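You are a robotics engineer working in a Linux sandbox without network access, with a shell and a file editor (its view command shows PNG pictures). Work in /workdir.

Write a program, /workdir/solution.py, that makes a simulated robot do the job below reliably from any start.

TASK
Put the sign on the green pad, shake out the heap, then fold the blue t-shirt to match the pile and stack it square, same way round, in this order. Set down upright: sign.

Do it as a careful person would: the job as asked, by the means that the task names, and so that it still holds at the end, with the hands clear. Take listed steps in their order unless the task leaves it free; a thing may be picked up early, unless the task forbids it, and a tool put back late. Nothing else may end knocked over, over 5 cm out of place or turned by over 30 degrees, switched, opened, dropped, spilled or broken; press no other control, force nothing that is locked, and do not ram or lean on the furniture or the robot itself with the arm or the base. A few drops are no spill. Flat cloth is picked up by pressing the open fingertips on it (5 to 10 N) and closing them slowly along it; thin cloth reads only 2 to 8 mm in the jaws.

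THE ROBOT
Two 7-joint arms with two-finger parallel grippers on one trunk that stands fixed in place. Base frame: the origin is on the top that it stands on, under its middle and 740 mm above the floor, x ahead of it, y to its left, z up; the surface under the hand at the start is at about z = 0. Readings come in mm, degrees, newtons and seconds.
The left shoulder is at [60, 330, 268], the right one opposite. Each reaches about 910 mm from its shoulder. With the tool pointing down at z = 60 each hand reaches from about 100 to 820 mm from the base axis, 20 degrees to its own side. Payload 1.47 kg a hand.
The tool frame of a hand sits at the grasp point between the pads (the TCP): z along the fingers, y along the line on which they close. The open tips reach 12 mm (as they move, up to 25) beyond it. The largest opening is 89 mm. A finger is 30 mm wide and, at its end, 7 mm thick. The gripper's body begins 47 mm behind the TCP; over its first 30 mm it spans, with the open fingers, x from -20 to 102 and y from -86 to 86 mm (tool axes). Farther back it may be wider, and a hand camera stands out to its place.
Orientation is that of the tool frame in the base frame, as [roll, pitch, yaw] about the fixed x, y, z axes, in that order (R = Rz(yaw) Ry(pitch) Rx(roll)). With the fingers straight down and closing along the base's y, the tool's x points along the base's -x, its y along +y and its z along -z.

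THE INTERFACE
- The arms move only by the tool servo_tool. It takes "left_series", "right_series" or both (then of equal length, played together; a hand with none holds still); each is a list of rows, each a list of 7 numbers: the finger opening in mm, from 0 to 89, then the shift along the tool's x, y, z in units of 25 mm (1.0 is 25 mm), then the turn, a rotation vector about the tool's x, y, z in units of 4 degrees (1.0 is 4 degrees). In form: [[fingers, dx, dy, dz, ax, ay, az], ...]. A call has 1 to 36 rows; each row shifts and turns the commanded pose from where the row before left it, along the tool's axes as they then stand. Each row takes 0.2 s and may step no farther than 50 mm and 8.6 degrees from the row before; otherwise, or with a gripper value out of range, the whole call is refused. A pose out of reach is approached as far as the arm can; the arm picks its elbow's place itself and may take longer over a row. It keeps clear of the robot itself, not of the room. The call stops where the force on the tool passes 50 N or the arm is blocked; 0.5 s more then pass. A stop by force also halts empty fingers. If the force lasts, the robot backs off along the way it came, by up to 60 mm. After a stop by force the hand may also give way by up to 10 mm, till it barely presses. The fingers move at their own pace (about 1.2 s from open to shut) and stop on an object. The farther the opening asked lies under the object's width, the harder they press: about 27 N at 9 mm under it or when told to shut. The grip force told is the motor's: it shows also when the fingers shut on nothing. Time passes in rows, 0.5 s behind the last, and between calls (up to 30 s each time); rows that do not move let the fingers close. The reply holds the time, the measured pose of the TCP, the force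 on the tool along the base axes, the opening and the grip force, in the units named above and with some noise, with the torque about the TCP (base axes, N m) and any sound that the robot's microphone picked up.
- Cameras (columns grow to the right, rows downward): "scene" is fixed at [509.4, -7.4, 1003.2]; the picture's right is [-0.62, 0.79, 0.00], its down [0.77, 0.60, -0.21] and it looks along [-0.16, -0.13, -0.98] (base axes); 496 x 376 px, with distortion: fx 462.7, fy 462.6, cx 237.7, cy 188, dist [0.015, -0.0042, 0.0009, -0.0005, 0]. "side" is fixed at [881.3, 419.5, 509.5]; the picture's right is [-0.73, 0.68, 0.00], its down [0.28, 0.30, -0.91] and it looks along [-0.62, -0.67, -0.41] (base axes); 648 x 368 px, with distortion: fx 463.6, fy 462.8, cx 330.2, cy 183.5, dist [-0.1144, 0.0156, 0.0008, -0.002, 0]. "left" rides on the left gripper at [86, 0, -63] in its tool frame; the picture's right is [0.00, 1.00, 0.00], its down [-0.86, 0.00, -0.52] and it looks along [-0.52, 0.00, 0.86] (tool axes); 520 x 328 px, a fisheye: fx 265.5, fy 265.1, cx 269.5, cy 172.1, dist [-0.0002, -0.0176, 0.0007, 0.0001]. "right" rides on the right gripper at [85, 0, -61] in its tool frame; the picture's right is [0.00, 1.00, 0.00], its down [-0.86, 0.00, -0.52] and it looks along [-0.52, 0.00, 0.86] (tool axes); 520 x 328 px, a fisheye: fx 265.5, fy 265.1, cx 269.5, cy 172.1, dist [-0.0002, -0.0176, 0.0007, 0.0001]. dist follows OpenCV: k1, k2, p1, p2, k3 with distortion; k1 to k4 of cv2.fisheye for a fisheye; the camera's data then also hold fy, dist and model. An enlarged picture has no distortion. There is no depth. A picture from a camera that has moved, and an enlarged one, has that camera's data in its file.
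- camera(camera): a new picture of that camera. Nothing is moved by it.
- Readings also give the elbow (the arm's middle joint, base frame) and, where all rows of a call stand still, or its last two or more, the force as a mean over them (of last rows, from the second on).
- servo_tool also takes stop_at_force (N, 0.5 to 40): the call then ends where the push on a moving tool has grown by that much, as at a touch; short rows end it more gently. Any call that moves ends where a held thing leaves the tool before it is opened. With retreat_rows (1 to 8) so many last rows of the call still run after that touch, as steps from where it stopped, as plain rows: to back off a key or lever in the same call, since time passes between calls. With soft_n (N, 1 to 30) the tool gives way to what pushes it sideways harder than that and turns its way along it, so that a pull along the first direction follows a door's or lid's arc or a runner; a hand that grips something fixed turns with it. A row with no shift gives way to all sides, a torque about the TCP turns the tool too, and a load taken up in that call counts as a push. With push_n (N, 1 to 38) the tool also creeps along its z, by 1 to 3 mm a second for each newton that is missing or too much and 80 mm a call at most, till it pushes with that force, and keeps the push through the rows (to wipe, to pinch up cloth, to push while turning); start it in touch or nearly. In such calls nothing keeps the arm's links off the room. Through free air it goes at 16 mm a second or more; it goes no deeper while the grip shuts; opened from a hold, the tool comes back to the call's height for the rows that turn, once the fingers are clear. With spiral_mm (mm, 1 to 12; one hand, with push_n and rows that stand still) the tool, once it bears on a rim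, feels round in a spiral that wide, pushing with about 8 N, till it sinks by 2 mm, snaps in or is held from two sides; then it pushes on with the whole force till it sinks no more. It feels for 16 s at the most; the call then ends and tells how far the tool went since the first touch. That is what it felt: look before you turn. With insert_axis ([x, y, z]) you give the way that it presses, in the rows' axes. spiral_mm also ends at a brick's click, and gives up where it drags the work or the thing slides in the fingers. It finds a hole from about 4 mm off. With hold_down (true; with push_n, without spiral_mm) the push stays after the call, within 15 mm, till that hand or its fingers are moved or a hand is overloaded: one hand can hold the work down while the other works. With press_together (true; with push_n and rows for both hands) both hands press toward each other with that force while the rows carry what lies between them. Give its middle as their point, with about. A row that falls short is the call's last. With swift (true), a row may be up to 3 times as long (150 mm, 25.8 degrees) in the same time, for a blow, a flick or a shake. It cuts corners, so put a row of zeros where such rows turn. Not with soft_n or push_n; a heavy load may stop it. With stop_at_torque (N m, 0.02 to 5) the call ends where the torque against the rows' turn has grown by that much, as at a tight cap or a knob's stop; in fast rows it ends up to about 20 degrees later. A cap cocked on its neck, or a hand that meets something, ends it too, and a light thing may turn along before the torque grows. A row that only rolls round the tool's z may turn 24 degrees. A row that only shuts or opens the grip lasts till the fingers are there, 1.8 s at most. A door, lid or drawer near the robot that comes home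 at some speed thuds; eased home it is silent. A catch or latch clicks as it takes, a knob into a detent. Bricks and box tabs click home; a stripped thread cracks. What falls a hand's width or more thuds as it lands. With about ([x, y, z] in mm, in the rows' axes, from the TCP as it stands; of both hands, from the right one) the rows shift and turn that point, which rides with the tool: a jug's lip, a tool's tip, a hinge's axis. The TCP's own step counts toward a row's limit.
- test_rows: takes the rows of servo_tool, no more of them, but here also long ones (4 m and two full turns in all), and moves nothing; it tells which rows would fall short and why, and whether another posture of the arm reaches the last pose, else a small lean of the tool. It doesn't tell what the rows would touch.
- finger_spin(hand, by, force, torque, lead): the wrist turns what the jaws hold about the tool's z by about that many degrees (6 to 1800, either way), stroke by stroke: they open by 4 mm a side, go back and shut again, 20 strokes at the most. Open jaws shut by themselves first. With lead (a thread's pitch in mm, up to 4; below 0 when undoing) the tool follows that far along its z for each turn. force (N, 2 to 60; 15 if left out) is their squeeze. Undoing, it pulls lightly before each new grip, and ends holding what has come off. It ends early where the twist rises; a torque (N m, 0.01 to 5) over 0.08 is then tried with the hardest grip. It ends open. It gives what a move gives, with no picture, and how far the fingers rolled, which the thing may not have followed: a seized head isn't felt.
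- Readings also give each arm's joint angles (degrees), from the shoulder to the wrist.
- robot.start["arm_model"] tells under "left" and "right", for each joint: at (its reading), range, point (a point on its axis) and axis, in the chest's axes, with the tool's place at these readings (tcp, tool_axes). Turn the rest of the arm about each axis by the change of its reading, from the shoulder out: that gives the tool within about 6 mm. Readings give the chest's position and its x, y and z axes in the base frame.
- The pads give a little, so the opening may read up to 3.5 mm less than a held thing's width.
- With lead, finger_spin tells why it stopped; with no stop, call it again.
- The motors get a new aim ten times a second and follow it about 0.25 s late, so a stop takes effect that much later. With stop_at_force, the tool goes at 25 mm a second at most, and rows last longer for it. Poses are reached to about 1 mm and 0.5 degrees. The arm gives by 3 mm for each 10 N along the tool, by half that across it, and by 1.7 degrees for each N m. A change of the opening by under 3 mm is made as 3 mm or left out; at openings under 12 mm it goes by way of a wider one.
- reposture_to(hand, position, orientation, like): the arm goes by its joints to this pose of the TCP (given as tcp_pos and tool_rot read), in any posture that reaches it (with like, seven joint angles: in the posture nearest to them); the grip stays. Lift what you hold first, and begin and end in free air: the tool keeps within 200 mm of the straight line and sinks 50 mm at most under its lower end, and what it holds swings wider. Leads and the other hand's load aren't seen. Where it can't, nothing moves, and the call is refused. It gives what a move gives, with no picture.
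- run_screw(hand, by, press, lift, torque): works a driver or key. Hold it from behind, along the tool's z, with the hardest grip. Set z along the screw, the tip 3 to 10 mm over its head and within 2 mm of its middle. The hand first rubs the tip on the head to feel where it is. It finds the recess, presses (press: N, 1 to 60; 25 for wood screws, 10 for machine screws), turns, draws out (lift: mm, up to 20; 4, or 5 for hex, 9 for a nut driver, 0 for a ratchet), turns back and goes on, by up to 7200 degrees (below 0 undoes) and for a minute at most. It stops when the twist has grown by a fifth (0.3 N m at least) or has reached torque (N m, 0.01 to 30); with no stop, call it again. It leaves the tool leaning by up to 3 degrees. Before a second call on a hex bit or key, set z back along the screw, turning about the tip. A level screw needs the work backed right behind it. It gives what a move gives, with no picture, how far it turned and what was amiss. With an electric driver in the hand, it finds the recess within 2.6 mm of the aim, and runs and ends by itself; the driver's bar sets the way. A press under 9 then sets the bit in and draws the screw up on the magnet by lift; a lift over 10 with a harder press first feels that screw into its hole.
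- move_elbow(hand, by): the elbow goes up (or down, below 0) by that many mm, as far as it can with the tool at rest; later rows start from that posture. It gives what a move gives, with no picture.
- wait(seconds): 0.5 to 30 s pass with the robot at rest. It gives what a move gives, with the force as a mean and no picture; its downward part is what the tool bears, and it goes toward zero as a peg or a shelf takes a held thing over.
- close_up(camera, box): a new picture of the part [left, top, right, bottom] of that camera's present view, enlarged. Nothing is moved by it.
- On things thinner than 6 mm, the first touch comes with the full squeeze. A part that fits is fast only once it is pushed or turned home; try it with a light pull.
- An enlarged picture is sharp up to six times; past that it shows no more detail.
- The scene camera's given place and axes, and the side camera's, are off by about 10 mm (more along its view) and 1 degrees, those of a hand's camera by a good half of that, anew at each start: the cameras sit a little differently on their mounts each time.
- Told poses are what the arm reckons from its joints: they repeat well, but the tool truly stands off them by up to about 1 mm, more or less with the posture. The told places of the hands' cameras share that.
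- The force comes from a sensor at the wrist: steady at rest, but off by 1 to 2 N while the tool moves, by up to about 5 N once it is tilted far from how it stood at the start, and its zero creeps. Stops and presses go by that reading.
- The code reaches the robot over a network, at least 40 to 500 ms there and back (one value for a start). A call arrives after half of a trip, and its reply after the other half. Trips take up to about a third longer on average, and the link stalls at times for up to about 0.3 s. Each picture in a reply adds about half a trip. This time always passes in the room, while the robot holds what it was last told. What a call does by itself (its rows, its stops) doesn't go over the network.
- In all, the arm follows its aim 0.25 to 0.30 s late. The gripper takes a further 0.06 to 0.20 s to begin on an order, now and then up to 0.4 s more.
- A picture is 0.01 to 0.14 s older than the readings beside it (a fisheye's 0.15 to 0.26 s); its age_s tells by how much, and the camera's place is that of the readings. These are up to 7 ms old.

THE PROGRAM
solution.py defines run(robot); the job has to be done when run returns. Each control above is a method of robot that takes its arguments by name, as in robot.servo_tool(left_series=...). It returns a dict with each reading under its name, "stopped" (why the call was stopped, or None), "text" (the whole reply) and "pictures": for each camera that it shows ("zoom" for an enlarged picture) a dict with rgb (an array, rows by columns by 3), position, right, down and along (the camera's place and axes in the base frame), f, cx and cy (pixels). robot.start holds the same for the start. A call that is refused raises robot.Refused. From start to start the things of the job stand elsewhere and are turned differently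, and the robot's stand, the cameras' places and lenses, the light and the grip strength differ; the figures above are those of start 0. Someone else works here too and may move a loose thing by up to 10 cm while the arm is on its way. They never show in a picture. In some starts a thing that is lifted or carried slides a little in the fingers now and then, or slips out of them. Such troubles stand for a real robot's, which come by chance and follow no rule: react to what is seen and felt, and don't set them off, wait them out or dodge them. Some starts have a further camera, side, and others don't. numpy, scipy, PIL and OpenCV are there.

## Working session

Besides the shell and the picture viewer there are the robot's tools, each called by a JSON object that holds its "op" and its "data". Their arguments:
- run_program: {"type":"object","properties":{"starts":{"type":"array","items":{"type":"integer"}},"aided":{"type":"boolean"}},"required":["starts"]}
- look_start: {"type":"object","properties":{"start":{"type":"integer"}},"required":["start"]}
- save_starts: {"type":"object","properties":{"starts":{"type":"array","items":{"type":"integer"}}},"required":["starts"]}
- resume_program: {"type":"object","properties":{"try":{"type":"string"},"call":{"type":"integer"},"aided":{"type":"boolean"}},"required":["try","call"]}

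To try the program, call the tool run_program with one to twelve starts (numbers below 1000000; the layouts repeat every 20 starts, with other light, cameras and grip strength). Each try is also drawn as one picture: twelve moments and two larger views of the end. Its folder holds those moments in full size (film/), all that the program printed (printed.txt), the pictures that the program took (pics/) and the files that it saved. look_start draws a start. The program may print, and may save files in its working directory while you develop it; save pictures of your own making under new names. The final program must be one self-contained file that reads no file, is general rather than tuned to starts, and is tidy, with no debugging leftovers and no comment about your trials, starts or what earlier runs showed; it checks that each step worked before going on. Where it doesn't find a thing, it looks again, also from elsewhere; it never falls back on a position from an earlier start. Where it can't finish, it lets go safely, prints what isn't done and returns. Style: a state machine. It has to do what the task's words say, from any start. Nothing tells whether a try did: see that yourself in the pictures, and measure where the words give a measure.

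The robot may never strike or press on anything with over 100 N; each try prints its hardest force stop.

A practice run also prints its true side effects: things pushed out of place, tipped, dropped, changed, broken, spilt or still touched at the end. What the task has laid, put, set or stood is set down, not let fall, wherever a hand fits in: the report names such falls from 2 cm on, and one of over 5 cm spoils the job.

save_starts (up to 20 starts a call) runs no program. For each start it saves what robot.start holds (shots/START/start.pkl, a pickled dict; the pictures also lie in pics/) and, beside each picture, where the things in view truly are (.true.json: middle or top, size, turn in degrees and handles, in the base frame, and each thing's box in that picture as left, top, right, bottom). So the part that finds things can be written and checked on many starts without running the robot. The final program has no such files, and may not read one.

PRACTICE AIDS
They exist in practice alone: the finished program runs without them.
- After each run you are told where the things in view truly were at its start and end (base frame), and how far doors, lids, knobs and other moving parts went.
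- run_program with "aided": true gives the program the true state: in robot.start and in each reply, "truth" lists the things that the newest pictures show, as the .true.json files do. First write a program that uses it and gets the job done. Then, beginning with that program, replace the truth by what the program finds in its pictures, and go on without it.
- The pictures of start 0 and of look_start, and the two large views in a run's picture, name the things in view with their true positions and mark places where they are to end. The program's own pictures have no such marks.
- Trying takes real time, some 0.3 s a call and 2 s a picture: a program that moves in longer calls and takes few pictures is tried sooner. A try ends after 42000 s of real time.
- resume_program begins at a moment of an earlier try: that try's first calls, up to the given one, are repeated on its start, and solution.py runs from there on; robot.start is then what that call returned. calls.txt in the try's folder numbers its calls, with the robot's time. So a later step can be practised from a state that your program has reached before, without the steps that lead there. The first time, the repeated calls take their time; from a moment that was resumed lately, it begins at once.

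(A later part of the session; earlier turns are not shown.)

{"op": "run_program", "data": {"starts": [0,1,4,2,3,7], "aided": true}}

```text
start 0: the program ran to its end; ended at 128 s after 68 calls; force stops 0; side effects: bt shirt is still touched; picture: runs/009_start0/film.png
truly, at the start (base frame, mm): sign middle [574.0, -145.0, 20.0], turned 106.0 degrees; green pad top [589.0, -345.0, 6.0], turned 88.0 degrees; blue tour t-shirt middle [386.0, 15.0, 41.0], its own corners (two of the hem, then the upper outer ends) [[481.0, 28.0, 9.0], [378.0, -7.0, 1.0], [472.0, 122.0, 8.0], [461.0, -49.0, 1.0]], the middle of its top edge [280.0, 50.0, 4.0], 12% lying open; folded tour t-shirt middle [376.0, -416.0, 35.0], turned 89.0 degrees; folded tour t-shirt middle [371.0, -406.0, 15.0], turned 87.0 degrees; shirt board middle [411.0, -411.0, 3.0], turned 88.0 degrees
truly, at the end (base frame, mm): sign middle [597.0, -345.0, 26.0], turned 90.0 degrees; green pad top [589.0, -345.0, 6.0], turned 88.0 degrees; blue tour t-shirt middle [430.0, 241.0, 81.0], its own corners (two of the hem, then the upper outer ends) [[504.0, -34.0, 1.0], [378.0, 160.0, 24.0], [412.0, 446.0, 364.0], [377.0, 79.0, 1.0]], the middle of its top edge [402.0, 415.0, 31.0], 23% lying open; shirt board middle [411.0, -411.0, 3.0], turned 88.0 degrees; folded tour t-shirt middle [371.0, -406.0, 15.0], turned 87.0 degrees; folded tour t-shirt middle [376.0, -416.0, 35.0], turned 89.0 degrees
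timeout

start 1: the program ran to its end; ended at 139 s after 67 calls; force stops 0; side effects: bt shirt is still touched; picture: runs/009_start1/film.png
truly, at the start (base frame, mm): sign middle [573.0, -158.0, 20.0], turned 68.0 degrees; green pad top [585.0, -348.0, 6.0], turned 90.0 degrees; blue tour t-shirt middle [386.0, 15.0, 41.0], its own corners (two of the hem, then the upper outer ends) [[481.0, 28.0, 9.0], [378.0, -7.0, 1.0], [472.0, 122.0, 8.0], [461.0, -49.0, 1.0]], the middle of its top edge [280.0, 50.0, 4.0], 12% lying open; folded tour t-shirt middle [375.0, -426.0, 35.0], turned 91.0 degrees; folded tour t-shirt middle [369.0, -418.0, 15.0], turned 89.0 degrees; shirt board middle [410.0, -420.0, 3.0], turned 90.0 degrees
truly, at the end (base frame, mm): sign middle [592.0, -347.0, 26.0], turned 90.0 degrees; green pad top [585.0, -348.0, 6.0], turned 90.0 degrees; blue tour t-shirt middle [433.0, 118.0, -1.0], its own corners (two of the hem, then the upper outer ends) [[196.0, -228.0, 12.0], [623.0, -238.0, 10.0], [687.0, 289.0, -104.0], [391.0, 261.0, 1.0]], the middle of its top edge [418.0, 423.0, 2.0], 82% lying open; folded tour t-shirt middle [369.0, -418.0, 15.0], turned 89.0 degrees; folded tour t-shirt middle [375.0, -426.0, 35.0], turned 91.0 degrees; shirt board middle [410.0, -420.0, 3.0], turned 90.0 degrees; power plug middle [133.0, -616.0, 9.0], turned 90.0 degrees; screw carton middle [-85.0, -505.0, 20.0], turned 84.0 degrees; patch plug middle [352.0, -616.0, 11.0], turned 90.0 degrees; patch lead middle [253.0, -636.0, 7.0]; brown shipping carton left wall middle [330.0, -280.0, -372.0], turned to 2.0 degrees (shut 90.0, open 0.0); brown shipping carton back wall middle [330.0, -110.0, -369.0], turned to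 178.0 degrees (shut 90.0, open 0.0); power plug middle [133.0, -656.0, 9.0], turned 90.0 degrees; boxed power valve middle [265.0, -432.0, -358.0], turned -179.0 degrees
truly, parts that move: brown shipping carton back bottom flap turns from 90 (shut) to 0 (open) degrees: 0 at the start, 0 to 0 on the way, 0 at the end; brown shipping carton back wall turns from 90 (shut) to 0 (open) degrees: 178 at the start, 178 to 178 on the way, 178 at the end; brown shipping carton left wall turns from 90 (shut) to 0 (open) degrees: 2 at the start, 2 to 2 on the way, 2 at the end
timeout

start 4: the program ran to its end; ended at 192 s after 98 calls; force stops 0; side effects: none; picture: runs/009_start4/film.png
truly, at the start (base frame, mm): sign middle [597.0, -136.0, 20.0], turned 98.0 degrees; green pad top [585.0, -336.0, 6.0], turned 91.0 degrees; blue tour t-shirt middle [386.0, 15.0, 41.0], its own corners (two of the hem, then the upper outer ends) [[481.0, 28.0, 9.0], [378.0, -7.0, 1.0], [472.0, 122.0, 8.0], [461.0, -49.0, 1.0]], the middle of its top edge [280.0, 49.0, 4.0], 12% lying open; folded tour t-shirt middle [376.0, -417.0, 35.0], turned 92.0 degrees; folded tour t-shirt middle [370.0, -411.0, 15.0], turned 90.0 degrees; shirt board middle [411.0, -411.0, 3.0], turned 91.0 degrees; patch plug middle [352.0, -616.0, 11.0], turned 90.0 degrees; patch plug middle [352.0, -656.0, 11.0], turned 90.0 degrees; patch plug middle [352.0, -688.0, 11.0], turned 90.0 degrees; patch lead middle [253.0, -637.0, 7.0]
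truly, at the end (base frame, mm): sign middle [593.0, -334.0, 26.0], turned 90.0 degrees; green pad top [585.0, -336.0, 6.0], turned 91.0 degrees; blue tour t-shirt middle [445.0, 132.0, -1.0], its own corners (two of the hem, then the upper outer ends) [[204.0, -203.0, 2.0], [627.0, -215.0, 11.0], [684.0, 312.0, -113.0], [433.0, 254.0, 1.0]], the middle of its top edge [422.0, 434.0, 2.0], 76% lying open; folded tour t-shirt middle [376.0, -417.0, 35.0], turned 92.0 degrees; folded tour t-shirt middle [370.0, -411.0, 15.0], turned 90.0 degrees; shirt board middle [411.0, -411.0, 3.0], turned 91.0 degrees
truly, parts that move: brown shipping carton back bottom flap turns from 90 (shut) to 0 (open) degrees: 0 at the start, 0 to 0 on the way, 0 at the end; brown shipping carton back wall turns from 90 (shut) to 0 (open) degrees: 178 at the start, 178 to 178 on the way, 178 at the end; brown shipping carton left wall turns from 90 (shut) to 0 (open) degrees: 2 at the start, 2 to 2 on the way, 2 at the end

start 2: the program ran to its end; ended at 126 s after 67 calls; force stops 0; side effects: bt board was pushed out of place; bt shirt is still touched; picture: runs/009_start2/film.png
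truly, at the start (base frame, mm): sign middle [587.0, -161.0, 20.0], turned 78.0 degrees; green pad top [585.0, -348.0, 6.0], turned 90.0 degrees; blue tour t-shirt middle [374.0, 45.0, 41.0], its own corners (two of the hem, then the upper outer ends) [[279.0, 32.0, 9.0], [382.0, 67.0, 1.0], [288.0, -62.0, 8.0], [299.0, 109.0, 1.0]], the middle of its top edge [480.0, 11.0, 4.0], 12% lying open; folded tour t-shirt middle [375.0, -426.0, 35.0], turned 91.0 degrees; folded tour t-shirt middle [369.0, -418.0, 15.0], turned 89.0 degrees; shirt board middle [410.0, -420.0, 3.0], turned 90.0 degrees
truly, at the end (base frame, mm): sign middle [593.0, -336.0, 20.0], turned 90.0 degrees; green pad top [565.0, -447.0, 6.0], turned 76.0 degrees; blue tour t-shirt middle [431.0, 123.0, 0.0], its own corners (two of the hem, then the upper outer ends) [[207.0, -222.0, 4.0], [632.0, -226.0, 14.0], [694.0, 274.0, -99.0], [343.0, 296.0, 1.0]], the middle of its top edge [426.0, 429.0, 2.0], 87% lying open; folded tour t-shirt middle [341.0, -467.0, 15.0], turned 75.0 degrees; folded tour t-shirt middle [342.0, -472.0, 35.0], turned 77.0 degrees; pedal board middle [380.0, -40.0, -156.0], turned 90.0 degrees; shirt board middle [377.0, -475.0, 3.0], turned 76.0 degrees; screw carton middle [-85.0, -505.0, 20.0], turned 84.0 degrees; power plug middle [133.0, -616.0, 9.0], turned 90.0 degrees; brown shipping carton left top flap middle [248.0, -280.0, -372.0], turned to 0.0 degrees (shut 90.0, open 0.0); brown shipping carton back top flap middle [244.0, -110.0, -369.0], turned to 0.0 degrees (shut 90.0, open 0.0); brown shipping carton left wall middle [330.0, -280.0, -372.0], turned to 2.0 degrees (shut 90.0, open 0.0); brown shipping carton back wall middle [330.0, -110.0, -369.0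], turned to 178.0 degrees (shut 90.0, open 0.0); power plug middle [133.0, -656.0, 9.0], turned 90.0 degrees; boxed power valve middle [265.0, -432.0, -358.0], turned -179.0 degrees; patch lead middle [257.0, -659.0, 7.0]
truly, parts that move: brown shipping carton back wall turns from 90 (shut) to 0 (open) degrees: 178 at the start, 178 to 178 on the way, 178 at the end; brown shipping carton back top flap turns from 90 (shut) to 0 (open) degrees: 0 at the start, 0 to 0 on the way, 0 at the end; brown shipping carton left top flap turns from 90 (shut) to 0 (open) degrees: 0 at the start, 0 to 0 on the way, 0 at the end; brown shipping carton left wall turns from 90 (shut) to 0 (open) degrees: 2 at the start, 2 to 2 on the way, 2 at the end
timeout

start 3: the program ran to its end; ended at 130 s after 64 calls; force stops 0; side effects: bt shirt is still touched; picture: runs/009_start3/film.png
truly, at the start (base frame, mm): sign middle [600.0, -146.0, 20.0], turned 58.0 degrees; green pad top [585.0, -348.0, 6.0], turned 90.0 degrees; blue tour t-shirt middle [374.0, 45.0, 41.0], its own corners (two of the hem, then the upper outer ends) [[279.0, 32.0, 9.0], [382.0, 67.0, 1.0], [288.0, -62.0, 8.0], [299.0, 109.0, 1.0]], the middle of its top edge [480.0, 11.0, 4.0], 12% lying open; folded tour t-shirt middle [375.0, -426.0, 35.0], turned 91.0 degrees; folded tour t-shirt middle [369.0, -418.0, 15.0], turned 89.0 degrees; shirt board middle [410.0, -420.0, 3.0], turned 90.0 degrees
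truly, at the end (base frame, mm): sign middle [592.0, -346.0, 26.0], turned 90.0 degrees; green pad top [585.0, -348.0, 6.0], turned 90.0 degrees; blue tour t-shirt middle [432.0, 220.0, 80.0], its own corners (two of the hem, then the upper outer ends) [[464.0, -26.0, 1.0], [459.0, 108.0, 38.0], [430.0, 452.0, 383.0], [473.0, -4.0, 15.0]], the middle of its top edge [370.0, 287.0, 65.0], 21% lying open; folded tour t-shirt middle [375.0, -426.0, 35.0], turned 91.0 degrees; folded tour t-shirt middle [369.0, -418.0, 15.0], turned 89.0 degrees
timeout

start 7: the program ran to its end; ended at 135 s after 69 calls; force stops 0; side effects: bt shirt is still touched; picture: runs/009_start7/film.png
truly, at the start (base frame, mm): sign middle [600.0, -174.0, 20.0], turned 115.0 degrees; green pad top [590.0, -345.0, 6.0], turned 89.0 degrees; blue tour t-shirt middle [374.0, 45.0, 41.0], its own corners (two of the hem, then the upper outer ends) [[279.0, 32.0, 9.0], [382.0, 67.0, 1.0], [288.0, -62.0, 8.0], [299.0, 109.0, 1.0]], the middle of its top edge [480.0, 11.0, 4.0], 12% lying open; folded tour t-shirt middle [380.0, -420.0, 35.0], turned 91.0 degrees; folded tour t-shirt middle [374.0, -412.0, 15.0], turned 88.0 degrees; shirt board middle [414.0, -415.0, 3.0], turned 89.0 degrees; patch plug middle [352.0, -616.0, 11.0], turned 90.0 degrees
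truly, at the end (base frame, mm): sign middle [597.0, -345.0, 26.0], turned 90.0 degrees; green pad top [590.0, -345.0, 6.0], turned 89.0 degrees; blue tour t-shirt middle [418.0, 13.0, 610.0], its own corners (two of the hem, then the upper outer ends) [[431.0, 65.0, 1020.0], [337.0, 37.0, 627.0], [398.0, -96.0, 308.0], [356.0, -21.0, 517.0]], the middle of its top edge [390.0, -12.0, 351.0], 8% lying open; folded tour t-shirt middle [380.0, -420.0, 35.0], turned 91.0 degrees; folded tour t-shirt middle [374.0, -412.0, 15.0], turned 88.0 degrees
timeout
```

```bash
cd /workdir; for s in 0 1 4; do echo "------ $s"; sed -n '/== study 1/,$p' runs/009_start$s/log.txt | grep -v look_from | cut -c1-240; done
```

```text
------ 0
== study 1
   #35 truth [[481, 28, 9], [378, -7, 1], [472, 122, 8], [461, -49, 1]] neck [280, 50, 4] top 131.0 open 0.12
   #36 truth [[481, 28, 9], [378, -7, 1], [472, 122, 8], [461, -49, 1]] neck [280, 50, 4] top 131.0 open 0.12
   #36 cloth area 37036 ink 1100 lie [-176.  104.] turn 94.4 score 252 stray 0 up False hem 0.44 seam 0.00
== take_tip 1
tip [443. 124.] -117 twist -27 turn 43
 #37 take_tip real 182 t=43.4  | r [298, -421, 419, -20, 0, 1] F[0.1, -0.1, -0.3] w70.4
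 #38 pinch real 210 t=46.1  | l [443, 122, 6, -27, 0, 0] F[-0.4, 0.2, 1.9] w50.0
 #39 pinch real 413 t=49.1  | l [444, 121, 7, -27, 0, 0] F[-0.7, -1.2, 6.2] w6.8
== draw_out 1
 #40 carry real 667 t=54.5  | l [423, 59, 1017, -34, 93, -69] F[-0.1, -0.8, -1.6] w6.8 | r [329, -401, 419, -10, 0, 0] F[0.0, 0.2, 0.2] w70.4
   #41 truth [[354, 86, 292], [430, 6, 525], [417, 73, 1040], [473, 38, 385]] neck [372, 24, 732] top 1052.0 open 0.06
 #42 carry real 843 t=58.9  | l [420, 449, 369, 16, 0, 0] F[-0.4, 0.1, -0.2] w6.5
== take_end 1
   #44 truth [[430, -18, 3], [426, 308, 7], [445, 463, 371], [368, 135, 3]] neck [442, 465, 56] top 389.0 open 0.2
   #44 cloth area 82744 ink 0 lie [191. 691.] turn 6.1 score 181 stray 3960 up False hem 0.00 seam 0.00
end [433.  10.] 90
 #45 pinch real 1068 t=63.9  | r [431, 9, 5, 0, 0, 0] F[-0.5, -0.1, 0.1] w50.0
 #46 pinch real 1365 t=71.8  | r [432, 11, 3, 0, 1, 0] F[-0.7, 0.8, 6.6] w4.1
== spread 1
 #47 carry real 1483 t=75.1  | l [451, 396, 677, 16, 35, 6] F[-0.9, -0.9, -0.3] w6.5 | r [453, -175, 677, 0, 33, 13] F[-1.5, 0.8, -0.7] w3.6
 #48 carry real 1651 t=79.8 stopped in row 19 (right hand): the force on the tool changed by as mu | l [451, 475, 677, 16, 35, 6] F[-0.8, -2.9, -0.8] w6.5 | r [453, -256, 676, 0, 33, 13] F[-1.5, 3.1, -0.8] w4.1
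span 731
 #49 carry real 1777 t=83.0  | l [450, 474, 681, 16, 34, 12] F[-0.7, -3.0, -0.5] w6.5 | r [450, -254, 680, 0, 35, 7] F[-1.6, 3.0, -0.9] w4.1
   #50 truth [[452, -254, 679], [480, 65, 419], [469, 485, 699], [441, 20, 226]] neck [460, 361, 389] top 712.0 open 0.13
 #51 carry real 1930 t=87.3  | l [628, 473, 27, 16, 0, 0] F[0.1, -1.6, 0.9] w6.5 | r [628, -250, 27, -1, 0, 0] F[0.2, 1.6, 0.3] w4.1
 #52 let_go real 2010 t=90.4  | l [628, 472, 116, 16, 0, 0] F[-0.2, -0.3, 0.3] w35.5
== take_shoulder 1
   #54 truth [[627, -251, 23], [475, 65, 2], [648, 504, 8], [272, 22, 1]] neck [457, 353, 2] top 47.0 open 0.51
   #54 cloth area 148616 ink 9360 lie [712. 520.] turn -21.9 score 454 stray 300 up True hem 0.50 seam 0.00
 #55 let_go real 2124 t=96.4  | r [628, -251, 115, -1, 0, 0] F[0.0, -0.1, 0.1] w35.5
== study 2
   #57 truth [[636, -266, 2], [475, 65, 2], [648, 504, 8], [272, 22, 1]] neck [457, 353, 2] top 41.0 open 0.52
   #58 truth [[636, -266, 2], [475, 65, 2], [648, 504, 8], [272, 22, 1]] neck [457, 353, 2] top 41.0 open 0.52
   #58 cloth area 166216 ink 9548 lie [383. 376.] turn 43.0 score 449 stray 3552 up True hem 0.00 seam 0.24
== take_tip 2
tip [643. 482.] -127 twist -37 turn 53
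 #59 take_tip real 2141 t=101.2  | r [298, -421, 421, -20, 0, 0] F[-0.3, 0.3, 0.4] w35.5
 #60 pinch real 2161 t=104.1  | l [643, 487, 7, -37, 0, 0] F[0.0, 0.2, 0.8] w49.6
 #61 pinch real 2281 t=108.0  | l [644, 485, 5, -37, 0, 0] F[-1.0, -0.7, 5.1] w4.4
== draw_out 2
 #62 carry real 2576 t=114.9  | l [423, 58, 1017, -34, 92, -69] F[-0.3, -1.0, -1.0] w4.4 | r [329, -401, 421, -10, 0, 0] F[-0.4, 0.1, 0.1] w35.5
   #63 truth [[511, 43, 254], [380, 1, 497], [430, 54, 1011], [361, 23, 345]] neck [429, 154, 686] top 1041.0 open 0.07
 #64 carry real 2768 t=119.4  | l [421, 449, 369, 16, 0, 0] F[-0.3, -0.3, -0.5] w4.1
== take_end 2
   #66 truth [[511, -40, 2], [379, 160, 24], [412, 447, 364], [378, 79, 1]] neck [401, 415, 31] top 384.0 open 0.23
   #66 cloth area 92212 ink 260 lie [279. 579.] turn 1.1 score 307 stray 2356 up False hem 0.12 seam 0.00
end [490. -45.] 136
 #67 pinch real 2938 t=125.0  | r [491, -47, 6, 46, 0, 0] F[-0.8, -0.2, 2.1] w50.0
 #68 pinch real 3050 t=128.4  | r [492, -46, 7, 46, 0, 0] F[-0.3, 0.3, 6.1] w4.8
== spread 2
TIMEOUT
------ 1
== study 1
   #35 truth [[481, 28, 9], [378, -7, 1], [472, 122, 8], [461, -49, 1]] neck [280, 50, 4] top 131.0 open 0.12
   #36 truth [[481, 28, 9], [378, -7, 1], [472, 122, 8], [461, -49, 1]] neck [280, 50, 4] top 131.0 open 0.12
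   #36 cloth area 37644 ink 996 lie [-175.  107.] turn 94.3 score 252 stray 0 up False hem 0.44 seam 0.00
== take_tip 1
tip [447. 124.] -129 twist -39 turn 55
 #37 take_tip real 218 t=53.3  | r [300, -420, 420, -20, 0, 0] F[0.4, -0.4, -0.1] w70.4
 #38 pinch real 256 t=56.2  | l [445, 121, 6, -39, 0, 0] F[-0.4, 0.5, 2.0] w50.0
 #39 pinch real 485 t=59.6  | l [447, 121, 7, -39, 0, 0] F[0.0, 0.1, 7.1] w5.2
== draw_out 1
 #40 carry real 709 t=65.1  | l [418, 58, 1017, -35, 92, -70] F[4.0, -0.7, -0.5] w4.8 | r [330, -400, 420, -10, 0, 0] F[-0.2, -0.4, -0.1] w70.4
   #41 truth [[337, 79, 284], [481, 85, 521], [411, 66, 1035], [480, 78, 356]] neck [381, -13, 697] top 1054.0 open 0.07
 #42 carry real 892 t=69.5  | l [419, 450, 367, 16, 0, 0] F[-0.1, -0.1, -0.9] w4.3
== take_end 1
   #44 truth [[350, -34, 17], [328, 280, 5], [438, 456, 370], [392, 118, 1]] neck [401, 459, 38] top 388.0 open 0.2
   #44 cloth area 85252 ink 0 lie [241.  -2.] turn -174.9 score 219 stray 3340 up False hem 0.00 seam 0.41
end [351. -11.] 96
 #45 pinch real 1151 t=75.7  | r [350, -11, 6, 6, 0, 0] F[0.0, -0.4, 0.6] w50.4
 #46 pinch real 1286 t=79.0  | r [352, -9, 4, 6, 0, 0] F[-0.1, 0.9, 6.1] w4.3
== spread 1
 #47 carry real 1362 t=81.8  | l [449, 404, 677, 16, 35, 7] F[1.7, -0.2, -0.1] w4.3 | r [451, -185, 678, 6, 34, 12] F[-0.3, -1.3, 0.7] w4.1
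 #48 carry real 1514 t=86.3 stopped in row 18 (right hand): the force on the tool changed by as mu | l [450, 474, 678, 16, 35, 7] F[1.5, -2.4, 0.5] w4.8 | r [452, -255, 677, 6, 33, 12] F[-0.4, 0.7, 0.3] w4.1
span 729
 #49 carry real 1629 t=89.7  | l [450, 473, 680, 16, 34, 13] F[1.3, -2.5, 0.2] w4.8 | r [450, -252, 680, 6, 35, 7] F[-0.7, 0.7, -0.4] w4.1
   #50 truth [[447, -255, 690], [482, 56, 415], [464, 477, 694], [473, -15, 241]] neck [477, 336, 371] top 710.0 open 0.15
 #51 carry real 1803 t=94.5  | l [628, 470, 26, 16, 0, 0] F[-0.2, -1.1, 0.5] w4.8 | r [629, -249, 27, 6, 0, 0] F[0.2, 0.9, 0.8] w4.1
 #52 let_go real 1897 t=97.2  | l [629, 470, 115, 16, 0, 0] F[0.1, 0.1, 0.4] w35.6
== take_shoulder 1
   #54 truth [[632, -250, 36], [489, 66, 1], [639, 486, 9], [296, -2, 1]] neck [421, 349, 2] top 41.0 open 0.51
   #54 cloth area 149420 ink 7136 lie [406. 360.] turn 45.2 score 607 stray 2692 up True hem 0.00 seam 1.00
 #55 pinch real 2069 t=103.5  | l [349, 186, 4, -45, 0, 0] F[-0.2, 0.2, 0.1] w49.6
 #56 pinch real 2288 t=110.8  | l [351, 186, 2, -45, 0, 0] F[-0.8, 0.3, 7.2] w5.2
== lay_flat 1
 #57 carry real 2370 t=113.6  | l [502, 328, 677, -90, 38, 0] F[1.4, -0.4, 0.4] w4.8 | r [456, -187, 681, -39, 36, 13] F[-0.1, -1.9, 0.6] w4.1
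 #58 carry real 2526 t=117.0 stopped in row 11 (right hand): the force on the tool changed by as mu | l [507, 368, 677, -90, 38, 0] F[1.3, -2.6, 0.3] w5.2 | r [453, -229, 680, -39, 36, 13] F[-0.1, 0.8, -0.1] w4.1
span 600
 #59 carry real 2655 t=120.3  | l [507, 367, 681, -90, 40, 3] F[1.4, -2.2, 0.7] w5.2 | r [453, -227, 680, -39, 35, 9] F[-0.5, 0.5, 0.2] w4.1
   #60 truth [[449, -231, 689], [472, -206, 276], [524, 324, 167], [489, 260, 534]] neck [511, 426, 531] top 696.0 open 0.1
 #61 carry real 2900 t=127.2  | l [269, 376, 20, -90, 0, 0] F[-0.1, -1.2, -0.1] w4.8 | r [216, -214, 21, -39, 0, 0] F[0.2, 1.3, 0.8] w4.1
 #62 let_go real 2969 t=129.9  | l [269, 376, 110, -90, 0, 0] F[-0.1, 0.1, 0.1] w36.0 | r [215, -214, 111, -39, 0, 0] F[-0.6, -0.1, 0.1] w36.0
== study 2
   #64 truth [[197, -229, 12], [623, -238, 10], [686, 289, -104], [391, 261, 1]] neck [418, 423, 2] top 30.0 open 0.82
   #65 truth [[197, -229, 12], [623, -238, 10], [686, 289, -104], [391, 261, 1]] neck [418, 423, 2] top 30.0 open 0.82
   #65 cloth area 279888 ink 11912 lie [457. 410.] turn -2.0 score 507 stray 10260 up True hem 1.00 seam 0.00
== take_tip 2
tip [ 212. -213.] 50 twist -40 turn 56
 #66 take_tip real 2989 t=135.7  | r [300, -420, 421, -20, 0, 0] F[-0.1, -0.5, -0.2] w36.0
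 #67 pinch real 3015 t=139.2  | l [218, -217, 7, -40, 0, 0] F[-0.3, 0.0, 0.2] w50.0
TIMEOUT
------ 4
== study 1
   #35 truth [[481, 28, 9], [378, -7, 1], [472, 122, 8], [461, -49, 1]] neck [280, 49, 4] top 131.0 open 0.12
   #36 truth [[481, 28, 9], [378, -7, 1], [472, 122, 8], [461, -49, 1]] neck [280, 49, 4] top 131.0 open 0.12
   #36 cloth area 37776 ink 1036 lie [-174.  104.] turn 94.6 score 249 stray 0 up False hem 0.44 seam 0.00
== take_tip 1
tip [445. 126.] -117 twist -27 turn 43
 #37 take_tip real 185 t=43.8  | r [300, -418, 421, -20, 0, 0] F[0.0, -0.1, 0.1] w70.4
 #38 pinch real 214 t=46.5  | l [446, 125, 6, -27, 0, 0] F[-0.2, 0.6, 3.2] w40.0
 #39 pinch real 463 t=50.4  | l [448, 125, 6, -27, 0, 0] F[0.8, 0.9, 5.9] w3.2
== draw_out 1
 #40 carry real 682 t=55.6  | l [420, 63, 1018, -34, 93, -70] F[0.0, 0.4, -1.3] w2.8 | r [330, -398, 420, -10, 0, 0] F[0.0, -0.1, -0.1] w70.4
   #41 truth [[339, 98, 284], [443, 107, 521], [410, 73, 1038], [440, 144, 349]] neck [431, -11, 678] top 1051.0 open 0.06
 #42 carry real 851 t=60.1  | l [419, 451, 367, 16, 0, 0] F[-0.1, -0.2, -0.7] w2.8
== take_end 1
   #44 truth [[361, -36, 2], [347, 295, 5], [442, 457, 371], [377, 117, 1]] neck [426, 423, 32] top 381.0 open 0.21
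   #44 cloth area 92852 ink 0 lie [233. -57.] turn -176.1 score 343 stray 1584 up False hem 0.00 seam 0.82
end [354. -15.] 97
 #45 pinch real 1101 t=66.2  | r [354, -14, 4, 7, 0, 0] F[-0.1, -0.1, 0.3] w40.5
 #46 pinch real 1252 t=69.7  | r [355, -11, 2, 7, 0, 0] F[-1.2, 0.5, 6.4] w2.8
== spread 1
 #47 carry real 1338 t=73.0  | l [449, 410, 676, 16, 35, 7] F[0.2, -0.5, -0.5] w2.8 | r [449, -187, 676, 7, 34, 12] F[-0.3, -0.5, -0.2] w2.8
 #48 carry real 1460 t=77.5 stopped in row 19 (right hand): the force on the tool changed by as mu | l [449, 484, 677, 16, 35, 7] F[0.4, -2.9, -0.6] w2.8 | r [449, -262, 675, 7, 34, 12] F[-0.5, 2.2, 0.1] w2.8
span 746
 #49 carry real 1566 t=80.6  | l [451, 481, 679, 16, 34, 13] F[0.1, -2.8, -0.7] w2.8 | r [450, -260, 680, 7, 35, 6] F[-0.3, 2.2, -0.2] w2.8
   #50 truth [[456, -263, 682], [472, 59, 432], [467, 485, 697], [460, -25, 245]] neck [460, 331, 362] top 710.0 open 0.13
 #51 carry real 1718 t=85.0  | l [633, 480, 27, 16, 0, 0] F[0.2, -1.9, 0.7] w2.8 | r [630, -256, 26, 7, 0, 0] F[-0.2, 1.5, -0.3] w2.8
 #52 let_go real 1802 t=87.4  | l [632, 479, 116, 16, 0, 0] F[0.0, -0.2, 0.2] w35.6
== take_shoulder 1
   #54 truth [[637, -260, 24], [500, 64, 1], [664, 482, 9], [292, -14, 1]] neck [408, 338, 2] top 41.0 open 0.53
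   #54 cloth area 152544 ink 9184 lie [392. 352.] turn 48.4 score 682 stray 2228 up True hem 0.00 seam 0.82
 #55 pinch real 1969 t=93.6  | l [352, 200, 4, -42, 0, 0] F[0.2, -0.1, 0.5] w39.6
 #56 pinch real 2074 t=96.9  | l [354, 200, 3, -42, 0, 0] F[-0.4, 0.5, 5.6] w4.1
== lay_flat 1
 #57 carry real 2164 t=100.1  | l [512, 334, 677, -90, 40, 1] F[0.0, -0.3, -0.9] w3.6 | r [447, -195, 681, -41, 34, 12] F[-0.4, -0.4, -0.3] w2.8
 #58 carry real 2231 t=102.9 stopped in row 10 (right hand): the force on the tool changed by as mu | l [517, 370, 678, -90, 40, 1] F[-0.1, -2.6, -0.7] w3.6 | r [442, -231, 681, -41, 34, 12] F[-0.3, 1.6, 0.0] w2.8
span 605
 #59 carry real 2313 t=105.9  | l [518, 369, 680, -90, 40, 3] F[-0.4, -2.1, -0.6] w3.6 | r [442, -229, 679, -41, 35, 9] F[-0.1, 1.5, -0.4] w2.8
   #60 truth [[445, -234, 677], [465, -199, 296], [530, 332, 184], [489, 242, 514]] neck [532, 423, 557] top 696.0 open 0.1
 #61 carry real 2600 t=112.1  | l [292, 395, 20, -90, 0, 0] F[0.2, -1.4, -0.1] w3.6 | r [217, -201, 18, -41, 1, 0] F[0.4, 1.3, 0.1] w2.8
 #62 let_go real 2730 t=115.2  | l [292, 396, 110, -90, 0, 0] F[-0.2, -0.1, 0.0] w35.6 | r [215, -202, 109, -41, 0, 0] F[0.0, -0.2, -0.2] w35.6
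== study 2
   #64 truth [[204, -203, 2], [627, -215, 11], [684, 312, -113], [433, 254, 1]] neck [422, 434, 2] top 32.0 open 0.76
   #65 truth [[204, -203, 2], [627, -215, 11], [684, 312, -113], [433, 254, 1]] neck [422, 434, 2] top 32.0 open 0.76
   #65 cloth area 256588 ink 11880 lie [516. 438.] turn -5.4 score 702 stray 5280 up True hem 0.96 seam 0.00
== fold_near 1
 #66 pinch real 2761 t=122.1  left hand out of reach, approached as far as the arm can: row 13 (row 13: joint 2, 7 at its end (1 is at the shoulder); short by 21.0 mm and 13.0 degrees) | l [371, 407, 120, 252, 1, 0] F[0.0, -0.2, 0.0] w39.6 
 #67 pinch real 2770 t=124.4  | l [370, 408, 114, 252, 1, 0] F[-0.1, -0.1, -0.1] w0.0 | r [316, -174, 90, 84, 0, 0] F[-0.2, -0.4, 0.0] w0.0
 #68 let_go real 2777 t=126.8  | l [371, 407, 204, 252, 0, 0] F[0.0, -0.1, -0.1] w36.0 | r [316, -174, 181, 84, 0, 0] F[-0.2, 0.0, 0.0] w36.0
== study 3
   #70 truth [[204, -203, 2], [627, -215, 11], [684, 312, -113], [433, 254, 1]] neck [422, 434, 2] top 32.0 open 0.76
   #71 truth [[204, -203, 2], [627, -215, 11], [684, 312, -113], [433, 254, 1]] neck [422, 434, 2] top 32.0 open 0.76
   #71 cloth area 256808 ink 12284 lie [516. 438.] turn -5.4 score 690 stray 5292 up True hem 0.96 seam 0.00
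== take_side 1
 #72 pinch real 2808 t=134.7  left hand out of reach, approached as far as the arm can: row 13 (row 13: joint 2, 7 at its end (1 is at the shoulder); short by 20.0 mm and 13.0 degrees) | l [369, 408, 120, 252, 1, 0] F[0.0, -0.1, 0.0] w40.0 
 #73 pinch real 2816 t=137.0  | l [368, 409, 113, 252, 1, 0] F[0.0, -0.2, 0.0] w0.0 | r [258, -167, 93, 84, 0, 0] F[0.2, -0.1, -0.2] w0.0
 #74 let_go real 2824 t=139.5  | l [368, 407, 203, 252, 0, 0] F[0.3, 0.0, 0.0] w36.0 | r [257, -167, 182, 84, 0, 0] F[0.1, 0.1, -0.5] w36.0
== study 4
   #76 truth [[204, -203, 2], [627, -215, 11], [684, 312, -113], [433, 254, 1]] neck [422, 434, 2] top 32.0 open 0.76
   #77 truth [[204, -203, 2], [627, -215, 11], [684, 312, -113], [433, 254, 1]] neck [422, 434, 2] top 32.0 open 0.76
   #77 cloth area 256420 ink 12300 lie [516. 438.] turn -5.3 score 689 stray 5164 up True hem 0.96 seam 0.00
== take_side 2
 #78 pinch real 2855 t=147.6  left hand out of reach, approached as far as the arm can: row 13 (row 13: joint 2, 7 at its end (1 is at the shoulder); short by 21.0 mm and 13.0 degrees) | l [368, 405, 119, 252, 1, 0] F[0.0, -0.1, -0.1] w40.0
 #79 pinch real 2865 t=150.3  | l [368, 406, 113, 252, 1, 0] F[0.1, -0.3, 0.0] w0.0 | r [259, -167, 91, 85, 0, 0] F[-0.2, -0.1, -0.1] w0.0
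 #80 let_go real 2874 t=152.9  | l [369, 405, 203, 252, 0, 0] F[0.2, 0.0, -0.1] w36.0 | r [259, -167, 181, 85, 0, 0] F[0.1, 0.0, -0.5] w36.0
== study 5
   #82 truth [[204, -203, 2], [627, -215, 11], [684, 312, -113], [433, 254, 1]] neck [422, 434, 2] top 32.0 open 0.76
   #83 truth [[204, -203, 2], [627, -215, 11], [684, 312, -113], [433, 254, 1]] neck [422, 434, 2] top 32.0 open 0.76
   #83 cloth area 256524 ink 12340 lie [516. 438.] turn -5.4 score 705 stray 5036 up True hem 0.96 seam 0.00
== fold_near 2
 #84 pinch real 2901 t=160.9  left hand out of reach, approached as far as the arm can: row 13 (row 13: joint 2, 7 at its end (1 is at the shoulder); short by 21.0 mm and 13.0 degrees) | l [370, 406, 119, 252, 1, 0] F[-0.1, -0.1, 0.1] w40.0
 #85 pinch real 2909 t=163.6  | l [369, 407, 113, 252, 1, 0] F[0.2, 0.0, 0.0] w0.0 | r [314, -173, 90, 85, 0, 0] F[-0.2, -0.3, 0.0] w0.0
 #86 let_go real 2916 t=166.3  | l [370, 406, 203, 251, 0, 0] F[-0.1, -0.1, -0.2] w36.0 | r [314, -173, 180, 84, 0, 0] F[-0.1, -0.2, -0.3] w36.0
== study 6
   #88 truth [[204, -203, 2], [627, -215, 11], [684, 312, -113], [433, 254, 1]] neck [422, 434, 2] top 32.0 open 0.76
   #89 truth [[204, -203, 2], [627, -215, 11], [684, 312, -113], [433, 254, 1]] neck [422, 434, 2] top 32.0 open 0.76
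   #89 cloth area 256664 ink 12352 lie [516. 438.] turn -5.3 score 698 stray 5180 up True hem 0.96 seam 0.00
== take_side 3
 #90 pinch real 2937 t=174.2  left hand out of reach, approached as far as the arm can: row 13 (row 13: joint 2, 7 at its end (1 is at the shoulder); short by 21.0 mm and 13.0 degrees) | l [369, 406, 119, 252, 1, 0] F[0.2, -0.1, 0.0] w40.0 
 #91 pinch real 2943 t=176.5  | l [368, 406, 113, 252, 1, 0] F[0.2, -0.1, 0.2] w0.0 | r [258, -167, 90, 85, 0, 0] F[0.0, -0.1, -0.1] w0.0
 #92 let_go real 2950 t=178.9  | l [368, 406, 204, 252, 0, 0] F[0.2, 0.1, 0.0] w36.0 | r [258, -167, 181, 85, 0, 0] F[-0.1, 0.0, -0.2] w36.0
== study 7
   #94 truth [[204, -203, 2], [627, -215, 11], [684, 312, -113], [433, 254, 1]] neck [422, 434, 2] top 32.0 open 0.76
   #95 truth [[204, -203, 2], [627, -215, 11], [684, 312, -113], [433, 254, 1]] neck [422, 434, 2] top 32.0 open 0.76
   #95 cloth area 256632 ink 12348 lie [516. 438.] turn -5.4 score 696 stray 5192 up True hem 0.96 seam 0.00
== take_side 4
 #96 pinch real 2973 t=186.8  left hand out of reach, approached as far as the arm can: row 13 (row 13: joint 2, 7 at its end (1 is at the shoulder); short by 21.0 mm and 13.0 degrees) | l [369, 406, 119, 252, 1, 0] F[0.2, 0.0, -0.1] w40.0 
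 #97 pinch real 2982 t=189.5  | l [368, 406, 114, 252, 1, -1] F[0.1, -0.1, 0.0] w0.0 | r [258, -167, 90, 85, 0, 0] F[-0.2, -0.2, -0.1] w0.0
 #98 let_go real 2989 t=192.0  | l [368, 405, 203, 252, 0, 0] F[0.5, 0.1, 0.0] w36.0 | r [258, -167, 180, 85, 0, 0] F[-0.2, -0.1, -0.4] w36.0
== study 8
```

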